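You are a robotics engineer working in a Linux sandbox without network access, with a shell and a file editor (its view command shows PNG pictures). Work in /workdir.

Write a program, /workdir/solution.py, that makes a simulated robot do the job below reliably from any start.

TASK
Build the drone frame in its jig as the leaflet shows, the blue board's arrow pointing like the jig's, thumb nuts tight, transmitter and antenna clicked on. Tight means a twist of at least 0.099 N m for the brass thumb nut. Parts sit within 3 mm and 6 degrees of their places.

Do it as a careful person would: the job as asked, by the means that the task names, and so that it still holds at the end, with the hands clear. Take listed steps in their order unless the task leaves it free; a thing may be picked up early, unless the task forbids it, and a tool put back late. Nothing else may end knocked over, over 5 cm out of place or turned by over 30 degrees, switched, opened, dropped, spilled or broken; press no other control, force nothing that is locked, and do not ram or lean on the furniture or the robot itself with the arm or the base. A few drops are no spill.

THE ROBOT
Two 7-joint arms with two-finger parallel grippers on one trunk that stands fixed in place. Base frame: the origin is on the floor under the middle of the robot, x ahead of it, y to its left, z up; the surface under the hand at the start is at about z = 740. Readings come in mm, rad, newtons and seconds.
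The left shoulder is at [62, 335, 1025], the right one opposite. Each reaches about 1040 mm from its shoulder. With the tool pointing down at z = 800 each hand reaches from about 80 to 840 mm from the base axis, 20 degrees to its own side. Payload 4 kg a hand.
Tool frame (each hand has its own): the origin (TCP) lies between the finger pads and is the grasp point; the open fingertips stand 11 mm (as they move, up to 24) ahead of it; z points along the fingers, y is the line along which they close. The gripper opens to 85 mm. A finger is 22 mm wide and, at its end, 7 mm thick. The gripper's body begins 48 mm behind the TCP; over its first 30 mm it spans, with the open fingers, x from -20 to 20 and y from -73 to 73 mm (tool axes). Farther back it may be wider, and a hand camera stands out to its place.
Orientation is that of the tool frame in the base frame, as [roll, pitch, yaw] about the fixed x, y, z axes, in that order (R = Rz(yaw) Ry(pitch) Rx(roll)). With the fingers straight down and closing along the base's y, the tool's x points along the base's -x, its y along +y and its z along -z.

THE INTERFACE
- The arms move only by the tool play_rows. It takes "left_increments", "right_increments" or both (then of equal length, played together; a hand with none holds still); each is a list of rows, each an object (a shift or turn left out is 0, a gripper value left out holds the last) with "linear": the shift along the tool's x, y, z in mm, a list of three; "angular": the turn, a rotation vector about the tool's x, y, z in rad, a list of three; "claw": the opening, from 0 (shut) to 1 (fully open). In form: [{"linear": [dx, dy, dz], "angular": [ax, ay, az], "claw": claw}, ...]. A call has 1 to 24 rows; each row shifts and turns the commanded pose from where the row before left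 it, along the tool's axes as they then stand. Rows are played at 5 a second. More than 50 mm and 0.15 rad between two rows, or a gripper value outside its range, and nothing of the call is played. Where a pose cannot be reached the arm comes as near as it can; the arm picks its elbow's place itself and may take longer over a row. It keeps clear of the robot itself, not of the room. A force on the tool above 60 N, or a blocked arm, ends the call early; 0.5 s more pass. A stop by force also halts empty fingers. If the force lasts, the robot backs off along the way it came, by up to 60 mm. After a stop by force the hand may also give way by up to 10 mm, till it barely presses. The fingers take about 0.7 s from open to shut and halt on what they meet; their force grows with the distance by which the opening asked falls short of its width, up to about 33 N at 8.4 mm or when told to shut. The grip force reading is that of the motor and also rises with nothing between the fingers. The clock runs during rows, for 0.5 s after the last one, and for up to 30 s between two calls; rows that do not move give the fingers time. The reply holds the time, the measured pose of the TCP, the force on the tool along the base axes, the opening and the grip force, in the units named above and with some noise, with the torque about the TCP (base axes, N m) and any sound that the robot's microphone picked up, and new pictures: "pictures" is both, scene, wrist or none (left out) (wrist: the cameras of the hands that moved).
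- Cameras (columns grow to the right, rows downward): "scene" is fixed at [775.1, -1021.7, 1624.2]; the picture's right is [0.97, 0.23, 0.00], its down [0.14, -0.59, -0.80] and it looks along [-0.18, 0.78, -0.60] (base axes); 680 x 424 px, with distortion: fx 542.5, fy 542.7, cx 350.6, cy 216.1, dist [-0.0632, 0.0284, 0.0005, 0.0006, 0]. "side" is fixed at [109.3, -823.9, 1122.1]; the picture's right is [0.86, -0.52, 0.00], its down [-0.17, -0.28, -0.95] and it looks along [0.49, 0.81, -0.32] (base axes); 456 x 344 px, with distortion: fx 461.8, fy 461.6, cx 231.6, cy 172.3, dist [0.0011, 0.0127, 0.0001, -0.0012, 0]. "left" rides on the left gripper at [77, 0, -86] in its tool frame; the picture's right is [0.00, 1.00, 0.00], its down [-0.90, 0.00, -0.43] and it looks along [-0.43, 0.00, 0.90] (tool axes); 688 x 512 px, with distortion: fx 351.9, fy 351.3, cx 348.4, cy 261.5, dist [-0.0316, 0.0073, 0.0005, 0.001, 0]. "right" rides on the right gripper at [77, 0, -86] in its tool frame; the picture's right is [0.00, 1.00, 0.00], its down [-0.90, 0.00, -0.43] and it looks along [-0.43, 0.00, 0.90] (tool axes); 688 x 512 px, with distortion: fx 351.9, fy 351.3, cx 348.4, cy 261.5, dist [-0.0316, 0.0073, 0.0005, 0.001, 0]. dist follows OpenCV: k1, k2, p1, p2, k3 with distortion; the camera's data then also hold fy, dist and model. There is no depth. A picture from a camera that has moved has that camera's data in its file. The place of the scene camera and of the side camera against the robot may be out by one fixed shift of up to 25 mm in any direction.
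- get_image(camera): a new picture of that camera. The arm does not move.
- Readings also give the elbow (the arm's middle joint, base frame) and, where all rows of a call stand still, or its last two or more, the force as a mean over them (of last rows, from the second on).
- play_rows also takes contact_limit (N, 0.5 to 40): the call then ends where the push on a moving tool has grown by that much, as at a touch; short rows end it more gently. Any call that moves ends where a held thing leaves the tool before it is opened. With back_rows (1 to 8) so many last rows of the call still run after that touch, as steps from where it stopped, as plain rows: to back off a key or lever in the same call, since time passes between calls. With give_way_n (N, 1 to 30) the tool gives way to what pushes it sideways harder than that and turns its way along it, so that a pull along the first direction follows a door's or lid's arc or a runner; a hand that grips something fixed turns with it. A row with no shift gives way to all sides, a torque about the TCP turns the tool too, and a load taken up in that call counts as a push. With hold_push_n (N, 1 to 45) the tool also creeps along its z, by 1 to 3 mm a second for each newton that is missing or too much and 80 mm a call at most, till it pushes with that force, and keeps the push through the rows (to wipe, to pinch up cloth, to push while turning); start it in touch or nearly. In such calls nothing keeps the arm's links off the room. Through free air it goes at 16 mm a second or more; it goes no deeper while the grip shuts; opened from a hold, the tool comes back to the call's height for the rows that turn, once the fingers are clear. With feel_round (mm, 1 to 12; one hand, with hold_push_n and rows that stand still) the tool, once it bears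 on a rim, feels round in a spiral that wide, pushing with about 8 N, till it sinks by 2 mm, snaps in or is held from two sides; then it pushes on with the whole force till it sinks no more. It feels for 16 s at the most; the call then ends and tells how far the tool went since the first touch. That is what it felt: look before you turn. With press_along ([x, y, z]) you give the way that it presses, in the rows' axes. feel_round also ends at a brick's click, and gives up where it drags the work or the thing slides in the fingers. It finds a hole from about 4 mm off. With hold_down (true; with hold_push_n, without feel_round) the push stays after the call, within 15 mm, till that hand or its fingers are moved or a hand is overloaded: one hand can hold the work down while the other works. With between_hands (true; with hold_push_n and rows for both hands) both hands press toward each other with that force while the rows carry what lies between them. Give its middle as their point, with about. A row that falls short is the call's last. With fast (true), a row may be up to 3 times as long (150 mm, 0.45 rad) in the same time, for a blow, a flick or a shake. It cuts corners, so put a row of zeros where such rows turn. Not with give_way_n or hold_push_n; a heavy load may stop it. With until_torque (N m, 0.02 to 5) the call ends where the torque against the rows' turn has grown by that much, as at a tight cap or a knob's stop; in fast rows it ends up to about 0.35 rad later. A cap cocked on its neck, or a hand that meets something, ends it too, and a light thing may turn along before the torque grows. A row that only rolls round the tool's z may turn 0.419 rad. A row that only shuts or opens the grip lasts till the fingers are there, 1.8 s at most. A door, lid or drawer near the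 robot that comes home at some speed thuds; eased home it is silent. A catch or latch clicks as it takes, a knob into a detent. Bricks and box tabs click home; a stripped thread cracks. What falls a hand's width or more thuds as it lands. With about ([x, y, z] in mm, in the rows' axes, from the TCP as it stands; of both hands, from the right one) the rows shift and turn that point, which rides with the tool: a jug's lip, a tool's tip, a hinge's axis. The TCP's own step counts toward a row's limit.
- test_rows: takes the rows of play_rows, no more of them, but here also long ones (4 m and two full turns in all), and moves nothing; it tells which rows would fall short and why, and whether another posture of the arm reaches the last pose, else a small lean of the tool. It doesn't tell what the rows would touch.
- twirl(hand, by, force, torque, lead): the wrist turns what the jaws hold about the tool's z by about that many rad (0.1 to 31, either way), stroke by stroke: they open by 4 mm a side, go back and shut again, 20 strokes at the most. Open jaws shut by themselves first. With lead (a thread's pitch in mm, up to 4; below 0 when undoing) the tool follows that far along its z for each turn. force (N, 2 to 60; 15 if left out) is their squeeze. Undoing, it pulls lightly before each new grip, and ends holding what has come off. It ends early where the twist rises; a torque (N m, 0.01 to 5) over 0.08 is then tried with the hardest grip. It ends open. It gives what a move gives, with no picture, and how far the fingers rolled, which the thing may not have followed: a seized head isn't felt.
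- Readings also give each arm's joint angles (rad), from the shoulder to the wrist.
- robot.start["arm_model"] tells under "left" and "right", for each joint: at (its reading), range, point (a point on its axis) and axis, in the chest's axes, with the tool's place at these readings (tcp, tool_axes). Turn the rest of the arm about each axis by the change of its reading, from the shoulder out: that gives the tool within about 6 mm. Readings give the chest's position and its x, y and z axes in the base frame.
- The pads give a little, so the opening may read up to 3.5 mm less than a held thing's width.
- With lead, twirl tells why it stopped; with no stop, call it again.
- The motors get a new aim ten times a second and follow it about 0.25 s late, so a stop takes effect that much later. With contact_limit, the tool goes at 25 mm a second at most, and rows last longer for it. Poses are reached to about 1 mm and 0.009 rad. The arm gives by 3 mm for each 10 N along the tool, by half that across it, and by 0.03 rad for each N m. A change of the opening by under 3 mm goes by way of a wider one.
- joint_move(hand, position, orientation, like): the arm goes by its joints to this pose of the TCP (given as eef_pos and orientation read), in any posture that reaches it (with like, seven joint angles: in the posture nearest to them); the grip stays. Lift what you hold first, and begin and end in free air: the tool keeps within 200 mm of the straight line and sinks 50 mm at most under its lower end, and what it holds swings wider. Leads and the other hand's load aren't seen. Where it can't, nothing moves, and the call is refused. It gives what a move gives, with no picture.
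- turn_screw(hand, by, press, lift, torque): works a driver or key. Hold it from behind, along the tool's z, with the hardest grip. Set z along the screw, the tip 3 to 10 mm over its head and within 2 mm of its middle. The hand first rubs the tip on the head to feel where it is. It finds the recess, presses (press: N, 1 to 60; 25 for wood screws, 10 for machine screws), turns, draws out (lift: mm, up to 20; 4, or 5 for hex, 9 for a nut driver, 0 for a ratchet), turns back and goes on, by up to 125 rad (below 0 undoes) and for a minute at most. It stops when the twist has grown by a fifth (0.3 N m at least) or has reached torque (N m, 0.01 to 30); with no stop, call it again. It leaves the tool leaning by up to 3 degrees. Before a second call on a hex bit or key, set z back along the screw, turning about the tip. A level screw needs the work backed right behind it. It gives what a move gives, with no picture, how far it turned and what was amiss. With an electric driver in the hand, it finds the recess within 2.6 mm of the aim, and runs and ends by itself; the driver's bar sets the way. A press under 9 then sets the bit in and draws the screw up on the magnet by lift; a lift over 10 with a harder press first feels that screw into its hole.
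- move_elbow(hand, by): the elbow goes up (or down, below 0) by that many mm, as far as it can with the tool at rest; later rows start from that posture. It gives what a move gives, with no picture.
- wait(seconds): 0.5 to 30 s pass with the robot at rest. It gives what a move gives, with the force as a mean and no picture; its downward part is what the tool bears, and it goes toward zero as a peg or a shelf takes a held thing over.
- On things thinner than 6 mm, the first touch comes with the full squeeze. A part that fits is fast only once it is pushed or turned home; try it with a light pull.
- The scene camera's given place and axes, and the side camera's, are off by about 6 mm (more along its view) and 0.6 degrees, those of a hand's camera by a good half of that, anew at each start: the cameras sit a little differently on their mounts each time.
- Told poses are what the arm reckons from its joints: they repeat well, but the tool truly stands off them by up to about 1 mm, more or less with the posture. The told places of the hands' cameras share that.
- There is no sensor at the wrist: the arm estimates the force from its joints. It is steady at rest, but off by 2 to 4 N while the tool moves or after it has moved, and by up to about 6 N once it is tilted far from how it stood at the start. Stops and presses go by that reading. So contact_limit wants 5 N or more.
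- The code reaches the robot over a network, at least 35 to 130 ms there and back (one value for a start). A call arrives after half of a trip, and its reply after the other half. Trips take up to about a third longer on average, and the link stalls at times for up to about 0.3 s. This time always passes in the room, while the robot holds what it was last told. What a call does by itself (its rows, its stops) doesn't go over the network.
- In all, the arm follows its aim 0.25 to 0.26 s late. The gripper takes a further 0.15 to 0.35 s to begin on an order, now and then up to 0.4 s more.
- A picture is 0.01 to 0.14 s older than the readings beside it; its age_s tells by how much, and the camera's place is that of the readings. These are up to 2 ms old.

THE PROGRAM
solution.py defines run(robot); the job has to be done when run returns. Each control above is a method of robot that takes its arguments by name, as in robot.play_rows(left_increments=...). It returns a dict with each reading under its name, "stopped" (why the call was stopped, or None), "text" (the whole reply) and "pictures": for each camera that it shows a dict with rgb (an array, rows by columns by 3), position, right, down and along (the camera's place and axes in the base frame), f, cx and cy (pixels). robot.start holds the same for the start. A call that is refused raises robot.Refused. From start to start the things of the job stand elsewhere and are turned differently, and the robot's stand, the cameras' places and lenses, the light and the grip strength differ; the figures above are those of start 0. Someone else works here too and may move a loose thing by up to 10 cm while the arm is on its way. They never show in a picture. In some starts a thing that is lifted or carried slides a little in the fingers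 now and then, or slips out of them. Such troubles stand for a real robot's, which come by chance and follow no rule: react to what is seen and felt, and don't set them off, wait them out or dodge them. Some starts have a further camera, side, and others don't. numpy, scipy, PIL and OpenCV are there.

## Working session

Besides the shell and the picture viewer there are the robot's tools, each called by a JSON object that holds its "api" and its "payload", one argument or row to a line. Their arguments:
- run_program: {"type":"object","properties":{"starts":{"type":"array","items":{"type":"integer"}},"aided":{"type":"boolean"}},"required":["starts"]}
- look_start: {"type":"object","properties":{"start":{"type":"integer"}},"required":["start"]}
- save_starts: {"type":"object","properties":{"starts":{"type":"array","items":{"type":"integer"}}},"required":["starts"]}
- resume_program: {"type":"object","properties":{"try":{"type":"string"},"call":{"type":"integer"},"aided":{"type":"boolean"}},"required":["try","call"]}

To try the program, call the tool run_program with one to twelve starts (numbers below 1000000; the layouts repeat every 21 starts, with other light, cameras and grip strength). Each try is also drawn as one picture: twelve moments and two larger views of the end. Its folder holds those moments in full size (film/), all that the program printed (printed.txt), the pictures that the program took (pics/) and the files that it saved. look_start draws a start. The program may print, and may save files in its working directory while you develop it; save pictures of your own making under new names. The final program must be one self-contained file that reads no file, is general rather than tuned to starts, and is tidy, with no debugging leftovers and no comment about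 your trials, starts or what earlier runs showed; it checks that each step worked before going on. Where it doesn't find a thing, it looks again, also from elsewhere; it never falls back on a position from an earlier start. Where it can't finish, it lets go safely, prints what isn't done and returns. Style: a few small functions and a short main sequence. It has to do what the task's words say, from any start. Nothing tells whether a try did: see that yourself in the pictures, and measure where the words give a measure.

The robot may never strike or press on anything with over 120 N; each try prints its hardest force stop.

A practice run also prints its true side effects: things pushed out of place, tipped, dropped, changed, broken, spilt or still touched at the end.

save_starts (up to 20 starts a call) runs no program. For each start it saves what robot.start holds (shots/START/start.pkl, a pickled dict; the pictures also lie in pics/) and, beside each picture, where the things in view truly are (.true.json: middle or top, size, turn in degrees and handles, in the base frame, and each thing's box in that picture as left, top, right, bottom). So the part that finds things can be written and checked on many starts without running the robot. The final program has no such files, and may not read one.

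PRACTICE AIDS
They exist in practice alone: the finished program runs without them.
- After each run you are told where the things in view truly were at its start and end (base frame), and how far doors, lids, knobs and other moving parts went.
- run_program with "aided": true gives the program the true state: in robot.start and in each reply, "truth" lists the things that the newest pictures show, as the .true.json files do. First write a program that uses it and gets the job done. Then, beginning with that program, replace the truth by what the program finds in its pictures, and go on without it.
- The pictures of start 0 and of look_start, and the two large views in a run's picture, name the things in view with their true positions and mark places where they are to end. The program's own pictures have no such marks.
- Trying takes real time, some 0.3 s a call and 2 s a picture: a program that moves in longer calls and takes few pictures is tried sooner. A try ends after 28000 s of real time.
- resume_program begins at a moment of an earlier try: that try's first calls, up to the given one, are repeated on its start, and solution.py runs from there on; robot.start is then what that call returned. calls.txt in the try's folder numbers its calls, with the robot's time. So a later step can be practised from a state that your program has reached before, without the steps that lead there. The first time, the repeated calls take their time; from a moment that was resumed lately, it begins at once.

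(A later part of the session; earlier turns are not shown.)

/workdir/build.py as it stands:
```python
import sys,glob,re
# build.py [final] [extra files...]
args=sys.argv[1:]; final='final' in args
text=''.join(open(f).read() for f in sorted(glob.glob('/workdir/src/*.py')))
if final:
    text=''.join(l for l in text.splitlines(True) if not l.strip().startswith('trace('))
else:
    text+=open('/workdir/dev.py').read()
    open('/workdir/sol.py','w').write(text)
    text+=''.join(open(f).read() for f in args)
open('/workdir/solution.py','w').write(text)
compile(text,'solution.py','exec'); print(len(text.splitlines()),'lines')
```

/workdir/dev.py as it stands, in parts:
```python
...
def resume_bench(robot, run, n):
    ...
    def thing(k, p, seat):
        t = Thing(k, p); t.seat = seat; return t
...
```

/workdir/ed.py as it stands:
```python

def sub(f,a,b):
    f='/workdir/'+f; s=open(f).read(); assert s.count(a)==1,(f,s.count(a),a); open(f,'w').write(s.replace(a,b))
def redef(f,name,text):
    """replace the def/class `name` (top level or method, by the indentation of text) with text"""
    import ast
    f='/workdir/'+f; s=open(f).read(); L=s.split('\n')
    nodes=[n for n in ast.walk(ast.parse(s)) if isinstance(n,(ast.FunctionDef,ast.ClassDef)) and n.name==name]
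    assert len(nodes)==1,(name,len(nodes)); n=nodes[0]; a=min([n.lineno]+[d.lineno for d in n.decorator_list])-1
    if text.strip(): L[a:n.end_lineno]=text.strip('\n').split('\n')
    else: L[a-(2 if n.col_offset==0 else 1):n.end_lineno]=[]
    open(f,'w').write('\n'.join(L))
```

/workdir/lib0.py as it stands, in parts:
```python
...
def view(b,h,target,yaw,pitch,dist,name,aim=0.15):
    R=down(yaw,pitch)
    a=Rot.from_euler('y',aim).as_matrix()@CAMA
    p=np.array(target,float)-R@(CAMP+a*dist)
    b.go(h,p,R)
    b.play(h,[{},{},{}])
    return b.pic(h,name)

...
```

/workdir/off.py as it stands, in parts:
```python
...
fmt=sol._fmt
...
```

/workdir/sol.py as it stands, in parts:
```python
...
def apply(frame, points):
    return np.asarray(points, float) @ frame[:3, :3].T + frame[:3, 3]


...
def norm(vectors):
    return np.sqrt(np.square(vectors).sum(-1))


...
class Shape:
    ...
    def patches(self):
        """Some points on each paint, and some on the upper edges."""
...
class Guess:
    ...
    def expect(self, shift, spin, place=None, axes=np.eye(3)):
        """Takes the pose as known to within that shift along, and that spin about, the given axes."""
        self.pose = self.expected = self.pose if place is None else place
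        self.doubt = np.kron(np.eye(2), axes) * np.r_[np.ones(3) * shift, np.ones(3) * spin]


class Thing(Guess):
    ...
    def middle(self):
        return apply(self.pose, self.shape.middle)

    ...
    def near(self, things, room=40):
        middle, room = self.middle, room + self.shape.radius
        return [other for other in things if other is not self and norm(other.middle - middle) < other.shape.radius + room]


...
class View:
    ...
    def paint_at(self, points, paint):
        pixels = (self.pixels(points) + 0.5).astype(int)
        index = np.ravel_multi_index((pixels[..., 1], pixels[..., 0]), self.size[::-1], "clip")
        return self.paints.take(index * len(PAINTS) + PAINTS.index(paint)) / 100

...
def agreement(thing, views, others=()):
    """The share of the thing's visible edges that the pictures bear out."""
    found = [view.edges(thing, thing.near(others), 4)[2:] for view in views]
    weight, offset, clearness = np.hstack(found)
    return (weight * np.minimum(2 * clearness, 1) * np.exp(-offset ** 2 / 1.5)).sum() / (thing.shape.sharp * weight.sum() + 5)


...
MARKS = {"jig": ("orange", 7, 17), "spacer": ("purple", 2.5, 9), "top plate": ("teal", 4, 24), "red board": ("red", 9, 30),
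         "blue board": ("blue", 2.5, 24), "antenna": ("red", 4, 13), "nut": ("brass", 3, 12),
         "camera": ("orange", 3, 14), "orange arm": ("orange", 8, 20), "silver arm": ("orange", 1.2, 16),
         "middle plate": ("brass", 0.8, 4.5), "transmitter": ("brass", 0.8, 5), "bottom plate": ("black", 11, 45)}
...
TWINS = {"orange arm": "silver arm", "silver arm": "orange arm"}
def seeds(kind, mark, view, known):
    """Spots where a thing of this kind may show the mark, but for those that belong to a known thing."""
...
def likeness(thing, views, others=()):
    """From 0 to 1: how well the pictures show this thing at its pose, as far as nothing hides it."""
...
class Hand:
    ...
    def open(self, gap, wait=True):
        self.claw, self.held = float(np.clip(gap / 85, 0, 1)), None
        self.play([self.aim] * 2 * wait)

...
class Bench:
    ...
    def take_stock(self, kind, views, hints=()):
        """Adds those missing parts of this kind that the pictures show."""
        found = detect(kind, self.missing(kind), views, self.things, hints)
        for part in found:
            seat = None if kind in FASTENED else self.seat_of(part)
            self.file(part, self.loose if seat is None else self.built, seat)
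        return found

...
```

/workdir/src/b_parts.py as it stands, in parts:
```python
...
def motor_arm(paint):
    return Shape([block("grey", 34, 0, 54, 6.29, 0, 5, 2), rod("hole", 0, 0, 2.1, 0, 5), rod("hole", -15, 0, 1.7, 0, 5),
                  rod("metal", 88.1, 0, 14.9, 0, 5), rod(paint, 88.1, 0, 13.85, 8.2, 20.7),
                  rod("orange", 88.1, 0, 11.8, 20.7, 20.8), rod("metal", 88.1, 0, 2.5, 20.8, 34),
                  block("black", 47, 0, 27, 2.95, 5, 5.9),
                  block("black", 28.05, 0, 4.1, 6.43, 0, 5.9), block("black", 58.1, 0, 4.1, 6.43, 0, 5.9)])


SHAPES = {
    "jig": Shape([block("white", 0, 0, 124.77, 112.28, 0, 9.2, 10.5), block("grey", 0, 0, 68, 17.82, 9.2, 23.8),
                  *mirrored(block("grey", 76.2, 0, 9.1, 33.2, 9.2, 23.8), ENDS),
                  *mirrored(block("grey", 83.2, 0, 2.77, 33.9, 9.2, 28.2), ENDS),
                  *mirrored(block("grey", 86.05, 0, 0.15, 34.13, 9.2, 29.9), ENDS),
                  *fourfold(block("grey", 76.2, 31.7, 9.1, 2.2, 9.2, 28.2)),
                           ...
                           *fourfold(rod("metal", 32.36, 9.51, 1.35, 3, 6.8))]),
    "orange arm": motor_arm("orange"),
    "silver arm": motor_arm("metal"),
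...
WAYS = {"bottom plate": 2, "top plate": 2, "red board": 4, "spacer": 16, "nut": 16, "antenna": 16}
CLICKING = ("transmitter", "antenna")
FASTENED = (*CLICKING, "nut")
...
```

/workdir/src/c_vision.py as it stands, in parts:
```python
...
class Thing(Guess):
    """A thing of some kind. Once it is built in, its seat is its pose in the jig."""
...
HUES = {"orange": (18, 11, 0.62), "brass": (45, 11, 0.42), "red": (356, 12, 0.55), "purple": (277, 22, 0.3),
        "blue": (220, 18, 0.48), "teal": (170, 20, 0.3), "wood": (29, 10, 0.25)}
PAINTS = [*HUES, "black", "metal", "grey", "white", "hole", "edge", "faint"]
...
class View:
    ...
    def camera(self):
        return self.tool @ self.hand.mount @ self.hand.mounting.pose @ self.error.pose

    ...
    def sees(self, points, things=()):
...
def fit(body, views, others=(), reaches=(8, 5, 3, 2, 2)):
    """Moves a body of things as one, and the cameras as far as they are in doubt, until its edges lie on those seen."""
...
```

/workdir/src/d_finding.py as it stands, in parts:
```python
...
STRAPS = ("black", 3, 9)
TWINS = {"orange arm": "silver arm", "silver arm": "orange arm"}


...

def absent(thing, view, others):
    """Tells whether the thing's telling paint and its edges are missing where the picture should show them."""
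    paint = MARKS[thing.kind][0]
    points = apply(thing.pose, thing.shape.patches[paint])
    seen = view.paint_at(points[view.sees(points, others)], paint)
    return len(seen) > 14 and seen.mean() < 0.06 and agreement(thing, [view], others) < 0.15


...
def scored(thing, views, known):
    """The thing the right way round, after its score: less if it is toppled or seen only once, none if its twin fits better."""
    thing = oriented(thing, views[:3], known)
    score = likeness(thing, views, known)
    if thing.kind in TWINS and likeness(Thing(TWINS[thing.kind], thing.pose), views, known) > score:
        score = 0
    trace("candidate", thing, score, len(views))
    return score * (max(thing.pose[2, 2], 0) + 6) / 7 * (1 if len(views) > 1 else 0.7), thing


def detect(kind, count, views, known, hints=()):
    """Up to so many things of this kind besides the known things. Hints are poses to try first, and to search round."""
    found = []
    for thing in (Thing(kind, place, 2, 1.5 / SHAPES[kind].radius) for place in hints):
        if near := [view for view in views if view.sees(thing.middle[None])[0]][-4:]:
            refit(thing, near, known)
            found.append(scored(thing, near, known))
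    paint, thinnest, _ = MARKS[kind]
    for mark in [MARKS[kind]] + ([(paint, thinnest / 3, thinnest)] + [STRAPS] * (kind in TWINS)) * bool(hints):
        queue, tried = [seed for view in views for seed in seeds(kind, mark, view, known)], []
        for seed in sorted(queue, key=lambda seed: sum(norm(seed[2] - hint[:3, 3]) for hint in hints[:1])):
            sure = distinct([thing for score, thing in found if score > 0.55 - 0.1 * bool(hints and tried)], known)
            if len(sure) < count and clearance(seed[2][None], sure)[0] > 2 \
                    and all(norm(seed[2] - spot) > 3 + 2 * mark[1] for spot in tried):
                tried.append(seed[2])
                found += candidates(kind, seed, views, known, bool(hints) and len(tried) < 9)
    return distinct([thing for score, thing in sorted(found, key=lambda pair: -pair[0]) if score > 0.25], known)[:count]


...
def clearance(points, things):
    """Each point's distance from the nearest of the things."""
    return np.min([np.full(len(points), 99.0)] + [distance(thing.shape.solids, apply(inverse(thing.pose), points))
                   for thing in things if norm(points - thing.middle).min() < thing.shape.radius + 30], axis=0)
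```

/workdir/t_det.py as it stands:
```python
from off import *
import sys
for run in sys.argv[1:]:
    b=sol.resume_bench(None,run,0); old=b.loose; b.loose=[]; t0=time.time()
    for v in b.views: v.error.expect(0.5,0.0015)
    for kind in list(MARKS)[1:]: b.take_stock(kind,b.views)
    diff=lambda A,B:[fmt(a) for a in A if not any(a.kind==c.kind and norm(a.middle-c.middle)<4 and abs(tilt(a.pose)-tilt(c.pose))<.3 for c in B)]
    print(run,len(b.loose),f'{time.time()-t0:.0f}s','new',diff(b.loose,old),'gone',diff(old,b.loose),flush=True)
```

```bash
cd /workdir && export OMP_NUM_THREADS=1 OPENBLAS_NUM_THREADS=1 && cat > t_x.py <<'E'
from off import *
b=sol.resume_bench(None,'017_start105',0); old=b.loose; b.loose=[t for t in old if t.kind not in ('silver arm','middle plate','transmitter','bottom plate')]
for v in b.views: v.error.expect(0.5,0.0015)
print([fmt(t) for t in old if 'arm' in t.kind])
out=[]
sol.trace=lambda w,*a: out.append(w+' '+' '.join(fmt(x) for x in a))
for v in b.views:
    s=seeds('silver arm',MARKS['silver arm'],v,b.things)
    if s: print([np.round(x[2][:2]).tolist() for x in s])
b.take_stock('silver arm',b.views)
print('\n'.join(out[:14]))
E
python t_x.py
```

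```text
['<orange arm [615.73 -83.36 739.09 y-120.3 t-0.2,0.1]>', '<orange arm [512.41 -99.23 738.85 y-88.3 t-0.3,0.5]>', '<silver arm [688.93 -97.53 739.28 y-91.9 t-0.2,-0.8]>', '<silver arm [345.60 -58.20 739.44 y-68.0 t-1.3,2.8]>']
[[530.0, 587.0], [526.0, 463.0], [497.0, 610.0], [472.0, 599.0]]
[[728.0, 597.0], [714.0, 585.0], [667.0, 585.0], [653.0, 602.0], [629.0, 615.0], [619.0, 588.0], [567.0, 591.0], [521.0, 587.0], [472.0, 590.0]]
[[804.0, 459.0], [786.0, 494.0]]
[[784.0, 488.0], [765.0, 122.0], [762.0, 96.0]]
[[761.0, 97.0], [629.0, 559.0], [586.0, 558.0], [516.0, 604.0], [463.0, 610.0]]
[[764.0, 127.0], [690.0, -174.0]]
[[642.0, 313.0], [636.0, 359.0], [553.0, 362.0], [549.0, 316.0], [523.0, 364.0], [516.0, 409.0]]
[[499.0, 112.0], [499.0, 111.0], [499.0, 112.0], [379.0, -128.0]]
[[532.0, 436.0]]
[[488.0, -256.0]]
[[504.0, -257.0]]
[[689.0, -195.0]]
[[695.0, -186.0], [690.0, -194.0], [681.0, -194.0], [506.0, -241.0], [341.0, -425.0], [341.0, -439.0], [341.0, -440.0], [275.0, -426.0]]
[[760.0, -331.0], [695.0, -186.0], [692.0, -179.0], [690.0, -194.0], [681.0, -178.0], [682.0, -193.0], [678.0, -186.0]]
[[763.0, 129.0], [753.0, -8.0], [695.0, -185.0], [691.0, -177.0], [682.0, -176.0], [682.0, -192.0]]
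[[388.0, -137.0], [206.0, -414.0]]
[[511.0, -195.0], [388.0, -137.0], [386.0, -147.0]]
candidate <silver arm [461.99 588.82 760.19 y23.2 t-10.9,-13.0]> 0 3
candidate <silver arm [476.97 385.38 771.52 y29.1 t-17.3,-13.2]> 0 4
candidate <silver arm [453.78 721.01 749.49 y-68.7 t-4.5,7.1]> 0.08 3
candidate <silver arm [512.27 673.50 748.45 y-123.5 t-0.2,-5.3]> 0.07 3
candidate <silver arm [727.97 672.66 755.59 y94.1 t-4.3,-4.5]> 0 1
candidate <silver arm [726.91 672.50 751.54 y-89.1 t-13.1,6.3]> 0 1
candidate <silver arm [710.77 653.15 763.15 y-122.6 t8.0,3.2]> 0 1
candidate <silver arm [717.47 642.12 802.90 y19.9 t-2.8,-32.8]> 0.09 1
candidate <silver arm [718.25 658.77 761.78 y-64.3 t3.7,-15.1]> 0 1
candidate <silver arm [704.68 564.70 742.66 y175.3 t-10.4,4.4]> 0.06 1
candidate <silver arm [491.81 646.60 766.15 y159.5 t11.5,4.0]> 0 1
candidate <silver arm [488.50 711.87 768.13 y34.6 t-6.3,8.4]> 0 3
candidate <silver arm [512.60 671.80 754.08 y-124.7 t5.7,-0.1]> 0.07 3
candidate <silver arm [717.98 466.12 736.35 y-1.2 t14.2,-1.9]> 0.10 2
```

```bash
cd /workdir && export OMP_NUM_THREADS=1 OPENBLAS_NUM_THREADS=1 && cat > t_x.py <<'E'
from off import *
b=sol.resume_bench(None,'017_start105',0); old=b.loose; b.loose=[t for t in old if t.kind not in ('silver arm','middle plate','transmitter','bottom plate')]
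for v in b.views: v.error.expect(0.5,0.0015)
out=[]
def tr(w,*a):
    if w=='candidate' and norm(a[0].middle[:2]-(689,-140))<100: print(' '.join(fmt(x) for x in a))
sol.trace=tr
print([fmt(t) for t in b.take_stock('silver arm',b.views)])
b.loose=[]
for kind in list(MARKS)[1:]:
    f=b.take_stock(kind,b.views)
    if 'arm' in kind: print(kind,[fmt(t) for t in f])
E
python t_x.py | grep -v -e '<nut' -e '<camera' -e '<middle' -e '<trans' | cut -c1-200 | head -40
```

```text
<silver arm [689.02 -97.52 739.25 y-92.0 t-0.4,-0.2]> 0.56 4
<silver arm [688.86 -97.49 739.15 y-92.0 t-0.3,-0.1]> 0.56 4
<silver arm [689.00 -97.53 739.23 y-92.0 t-0.4,-0.2]> 0.56 4
<silver arm [688.86 -97.48 739.11 y-92.0 t-0.4,-0.1]> 0.56 4
<silver arm [689.02 -97.53 739.21 y-92.0 t-0.5,-0.4]> 0.56 4
<silver arm [688.86 -97.49 739.14 y-92.0 t-0.3,-0.2]> 0.56 4
['<silver arm [688.86 -97.48 739.11 y-92.0 t-0.4,-0.1]>']
<orange arm [615.73 -83.38 739.07 y-120.3 t-0.3,0.1]> 0.66 3
orange arm ['<orange arm [615.73 -83.38 739.07 y-120.3 t-0.3,0.1]>', '<orange arm [512.43 -99.26 738.92 y-88.3 t-0.3,0.5]>']
<silver arm [689.01 -97.54 739.17 y-92.0 t-0.5,-0.3]> 0.56 4
<silver arm [688.87 -97.50 739.18 y-92.0 t-0.3,-0.2]> 0.56 4
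<silver arm [689.02 -97.53 739.22 y-92.0 t-0.4,-0.3]> 0.56 4
<silver arm [688.85 -97.45 739.00 y-92.0 t-0.5,-0.1]> 0.56 4
<silver arm [689.05 -97.49 739.05 y-91.9 t-0.7,-1.4]> 0.57 4
<silver arm [689.06 -96.92 740.43 y-92.2 t1.2,-0.3]> 0.52 4
silver arm ['<silver arm [689.05 -97.49 739.05 y-91.9 t-0.7,-1.4]>', '<silver arm [346.57 -58.55 740.43 y-66.3 t0.6,-3.2]>']
```

```bash
cd /workdir && export OMP_NUM_THREADS=1 OPENBLAS_NUM_THREADS=1 && cat > t_x.py <<'E'
from off import *
import sys
b=sol.resume_bench(None,sys.argv[1],0); old=b.loose; b.loose=[]
print([fmt(t) for t in old if 'arm' in t.kind])
for v in b.views: v.error.expect(0.5,0.0015)
def tr(w,*a):
    if w=='candidate' and 'arm' in a[0].kind and any(norm(a[0].middle-t.middle)<50 for t in old if t.kind=='silver arm'): print('  ',' '.join(fmt(x) for x in a))
sol.trace=tr
for kind in list(MARKS)[1:]:
    f=b.take_stock(kind,b.views)
    if 'arm' in kind: print(kind,[fmt(t) for t in f])
print(len(b.loose),len(b.built))
E
(python t_x.py 017_start105 | cut -c1-300 | head -30 > view/d1.txt & python t_x.py 017_start106 | cut -c1-300 | head -30 > view/d2.txt; wait); cat view/d1.txt view/d2.txt
```

```text
['<orange arm [615.73 -83.36 739.09 y-120.3 t-0.2,0.1]>', '<orange arm [512.41 -99.23 738.85 y-88.3 t-0.3,0.5]>', '<silver arm [688.93 -97.53 739.28 y-91.9 t-0.2,-0.8]>', '<silver arm [345.60 -58.20 739.44 y-68.0 t-1.3,2.8]>']
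orange arm ['<orange arm [615.72 -83.39 739.05 y-120.3 t-0.4,-0.0]>', '<orange arm [512.43 -99.24 738.87 y-88.2 t-0.4,0.3]>']
   <silver arm [689.02 -97.54 739.24 y-92.0 t-0.4,-0.2]> 0 4
   <silver arm [345.45 -57.68 738.82 y-68.5 t0.8,-1.0]> 0.38 4
   <silver arm [688.87 -97.52 739.20 y-92.0 t-0.2,-0.1]> 0 4
   <silver arm [689.04 -97.52 739.31 y-92.0 t-0.3,-0.3]> 0 4
   <silver arm [688.88 -97.50 739.20 y-92.0 t-0.3,-0.2]> 0 4
   <silver arm [689.02 -97.54 739.25 y-92.0 t-0.4,-0.3]> 0 4
   <silver arm [688.87 -97.51 739.18 y-92.0 t-0.3,-0.1]> 0 4
   <silver arm [345.47 -57.82 739.02 y-68.4 t-0.4,0.4]> 0 4
   <silver arm [345.56 -57.81 739.05 y-68.3 t-0.0,-0.5]> 0 4
silver arm ['<silver arm [345.45 -57.68 738.82 y-68.5 t0.8,-1.0]>']
19 0
['<orange arm [408.09 -3.75 739.54 y100.3 t0.4,0.0]>', '<orange arm [511.34 -341.33 739.48 y25.8 t0.3,-0.1]>', '<silver arm [647.01 -240.88 740.22 y-82.8 t-0.0,0.1]>', '<silver arm [349.78 -85.60 739.80 y-21.6 t-0.2,0.0]>']
orange arm ['<orange arm [511.39 -341.33 739.55 y25.8 t0.0,-0.3]>', '<orange arm [408.02 -3.77 739.44 y100.3 t0.3,0.6]>']
   <silver arm [349.68 -86.00 739.98 y-21.6 t-0.2,-0.2]> 0 4
   <silver arm [349.65 -85.98 739.95 y-21.6 t-0.2,-0.1]> 0 4
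   <silver arm [647.03 -240.89 740.23 y-82.8 t-0.0,-0.1]> 0.52 4
   <silver arm [647.03 -240.88 740.25 y-82.8 t-0.0,-0.1]> 0.52 4
   <silver arm [647.03 -240.88 740.26 y-82.8 t-0.0,-0.1]> 0.52 4
   <silver arm [647.04 -240.89 740.26 y-82.8 t-0.0,-0.2]> 0.52 4
   <silver arm [647.02 -240.89 740.24 y-82.8 t-0.0,-0.0]> 0.52 4
   <silver arm [647.04 -240.89 740.25 y-82.8 t-0.0,-0.2]> 0.52 4
   <silver arm [349.56 -85.96 739.81 y-21.7 t-0.7,0.0]> 0 4
   <silver arm [349.65 -85.99 739.96 y-21.6 t-0.3,-0.1]> 0 4
silver arm ['<silver arm [647.02 -240.89 740.24 y-82.8 t-0.0,-0.0]>']
19 0
```

```bash
cd /workdir && export OMP_NUM_THREADS=1 OPENBLAS_NUM_THREADS=1 && python - <<'E'
from ed import *
sub('src/c_vision.py','''"blue": (220, 18, 0.48), "teal": (170, 20, 0.3), "wood": (29, 10, 0.25)}''','''"blue": (220, 18, 0.48), "teal": (170, 20, 0.3), "wood": (29, 10, 0.25), "orange metal": (18, 11, 0.55)}''')
sub('src/b_parts.py','motor_arm("orange")','motor_arm("orange metal")')
E
python build.py; cat > t_x.py <<'E'
from off import *
import sys
for run in sys.argv[1:]:
    b=sol.resume_bench(None,run,0); out=[]
    for v in b.views: v.error.expect(0.5,0.0015)
    for t in b.loose:
        if t.kind in TWINS:
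            spot=apply(t.pose,(88,0,20))
            vs=sorted((v for v in b.views if v.sees(spot[None])[0]),key=lambda view: norm(view.camera[:3, 3] - spot) + 200 * (view.hand.shoulder[1] * spot[1] < 0))[:4]
            o=[x for x in b.things if x is not t]; t.expect(3,.05); fit([t],vs,o)
            out.append(f"{t.kind[0]} {likeness(t,vs,o):.2f}/{likeness(Thing(TWINS[t.kind],t.pose),vs,o):.2f}")
    print(run,*out,sep='  ')
E
(python t_x.py 017_start105 017_start106 017_start107 017_start110 016_start129 016_start130 > view/d1.txt & python t_x.py 017_start111 017_start112 017_start114 016_start137 016_start139 > view/d2.txt; wait); cat view/d1.txt view/d2.txt
```

```text
1556 lines
017_start105  o 0.65/0.48  o 0.59/0.48  s 0.53/0.41  s 0.36/0.25
017_start106  o 0.62/0.51  o 0.61/0.52  s 0.46/0.34  s 0.40/0.31
017_start107  o 0.62/0.53  o 0.56/0.48  s 0.41/0.32  s 0.43/0.27
017_start110  o 0.57/0.50  o 0.59/0.48  s 0.50/0.40  s 0.43/0.34
016_start129  o 0.57/0.43  o 0.61/0.52  s 0.57/0.49  s 0.32/0.27
016_start130  o 0.61/0.49  o 0.63/0.52  s 0.50/0.40  s 0.49/0.36
017_start111  o 0.64/0.50  o 0.64/0.55  s 0.54/0.44  s 0.47/0.38
017_start112  o 0.62/0.48  o 0.62/0.55  s 0.47/0.41  s 0.46/0.33
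017_start114  o 0.64/0.46  o 0.57/0.48  s 0.49/0.37  s 0.47/0.37
016_start137  o 0.66/0.52  o 0.61/0.50  s 0.54/0.44  s 0.46/0.35
016_start139  o 0.57/0.52  o 0.63/0.51  s 0.50/0.37  s 0.47/0.37
```

```bash
cd /workdir && export OMP_NUM_THREADS=1 OPENBLAS_NUM_THREADS=1 && python - <<'E'
from ed import *
redef('src/d_finding.py','likeness','''
def showing(thing, paint, views, others):
    """How much the pictures show the paint at each visible point where the thing has it."""
    points, covers = apply(thing.pose, thing.shape.patches[paint]), [thing, *thing.near(others)]
    return np.concatenate([view.paint_at(points[view.sees(points, covers)], paint) for view in views])


def likeness(thing, views, others=()):
    """From 0 to 1: how well the pictures show this thing at its pose, as far as nothing hides it."""
    shares = [np.r_[showing(thing, paint, views, others), 0, 1].mean() for paint in thing.shape.patches]
    return agreement(thing, views, others) * np.exp(np.log(shares).mean())
''')
redef('src/d_finding.py','absent','''
def absent(thing, view, others):
    """Tells whether the thing's telling paint and its edges are missing where the picture should show them."""
    seen = showing(thing, MARKS[thing.kind][0], [view], others)
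    return len(seen) > 14 and seen.mean() < 0.06 and agreement(thing, [view], others) < 0.15
''')
s=open('t_x.py').read()
s=s.replace('''{likeness(t,vs,o):.2f}/{likeness(Thing(TWINS[t.kind],t.pose),vs,o):.2f}")''','''"+"/".join(f"{np.r_[showing(Thing('orange arm',t.pose),'orange metal',w,o),0,1].mean():.2f}" for w in (vs,vs[:1])))''')
open('t_x.py','w').write(s)
E
python build.py; (python t_x.py 017_start105 017_start106 017_start107 017_start110 016_start129 016_start130 > view/d1.txt & python t_x.py 017_start111 017_start112 017_start114 016_start137 016_start139 > view/d2.txt; wait); cat view/d1.txt view/d2.txt
```

```text
1555 lines
017_start105  o 0.81/0.69  o 0.75/0.60  s 0.10/0.14  s 0.04/0.11
017_start106  o 0.85/0.83  o 0.83/0.71  s 0.07/0.10  s 0.06/0.13
017_start107  o 0.71/0.68  o 0.74/0.77  s 0.06/0.10  s 0.04/0.05
017_start110  o 0.77/0.67  o 0.84/0.83  s 0.10/0.19  s 0.07/0.12
016_start129  o 0.79/0.73  o 0.85/0.94  s 0.14/0.19  s 0.04/0.07
016_start130  o 0.80/0.78  o 0.85/0.79  s 0.09/0.15  s 0.08/0.12
017_start111  o 0.81/0.73  o 0.79/0.71  s 0.12/0.18  s 0.08/0.11
017_start112  o 0.75/0.78  o 0.78/0.77  s 0.12/0.16  s 0.06/0.12
017_start114  o 0.72/0.74  o 0.82/0.81  s 0.08/0.13  s 0.08/0.10
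016_start137  o 0.83/0.71  o 0.80/0.75  s 0.11/0.13  s 0.08/0.09
016_start139  o 0.76/0.66  o 0.74/0.59  s 0.09/0.14  s 0.09/0.09
```

```bash
cd /workdir && export OMP_NUM_THREADS=1 OPENBLAS_NUM_THREADS=1 && python - <<'E'
from ed import *
sub('src/d_finding.py','''TWINS = {"orange arm": "silver arm", "silver arm": "orange arm"}\n''','')
sub('src/b_parts.py','''CLICKING = (''','''ARMS = ("orange arm", "silver arm")\nCLICKING = (''')
sub('src/d_finding.py','''    if thing.kind in TWINS and likeness(Thing(TWINS[thing.kind], thing.pose), views, known) > score:
        score = 0
''','''    if thing.kind in ARMS:
        bell = showing(Thing("orange arm", thing.pose), "orange metal", views, known)
        score *= ((bell - 0.4).sum() > 0) == (thing.kind == "orange arm")
''')
sub('src/d_finding.py','none if its twin fits better','none for the other kind of arm')
import glob
for f in glob.glob('src/*.py'):
    s=open(f).read(); open(f,'w').write(s.replace('TWINS','ARMS'))
sub('src/d_finding.py','clearance(seed[2][None], sure)[0] > 2','clearance(seed[2][None], sure)[0] > min(SHAPES[kind].radius / 5, 7)')
E
python build.py; (python t_det.py 017_start105 017_start106 017_start107 017_start110 016_start129 016_start130 2>&1 | cut -c1-420 > view/d1.txt &  python t_det.py 017_start111 017_start112 017_start114 016_start137 016_start139 2>&1 | cut -c1-420 > view/d2.txt; wait); cat view/d1.txt view/d2.txt
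```

```text
1556 lines
017_start105 20 21s new [] gone []
017_start106 20 36s new [] gone []
017_start107 20 20s new [] gone []
017_start110 20 22s new [] gone []
016_start129 20 15s new [] gone []
016_start130 20 35s new [] gone []
017_start111 20 44s new ['<antenna [745.36 -145.45 741.85 y116.5 t2.7,-0.3]>', '<bottom plate [431.53 127.52 741.62 y-94.4 t-0.8,-6.9]>'] gone ['<antenna [744.90 -146.76 748.34 y-71.4 t-0.0,-0.0]>', '<bottom plate [431.92 128.03 746.22 y-94.5 t-1.1,-13.6]>']
017_start112 20 23s new [] gone []
017_start114 20 22s new [] gone []
016_start137 20 37s new [] gone []
016_start139 20 25s new [] gone []
```

```bash
cd /workdir && python build.py && rm -rf src_018 && cp -r src src_018 && df -h /workdir | tail -1 && du -sh runs
```

```text
1556 lines
/dev/vda        252G  6.0G   76G   8% /
4.4G	runs
```

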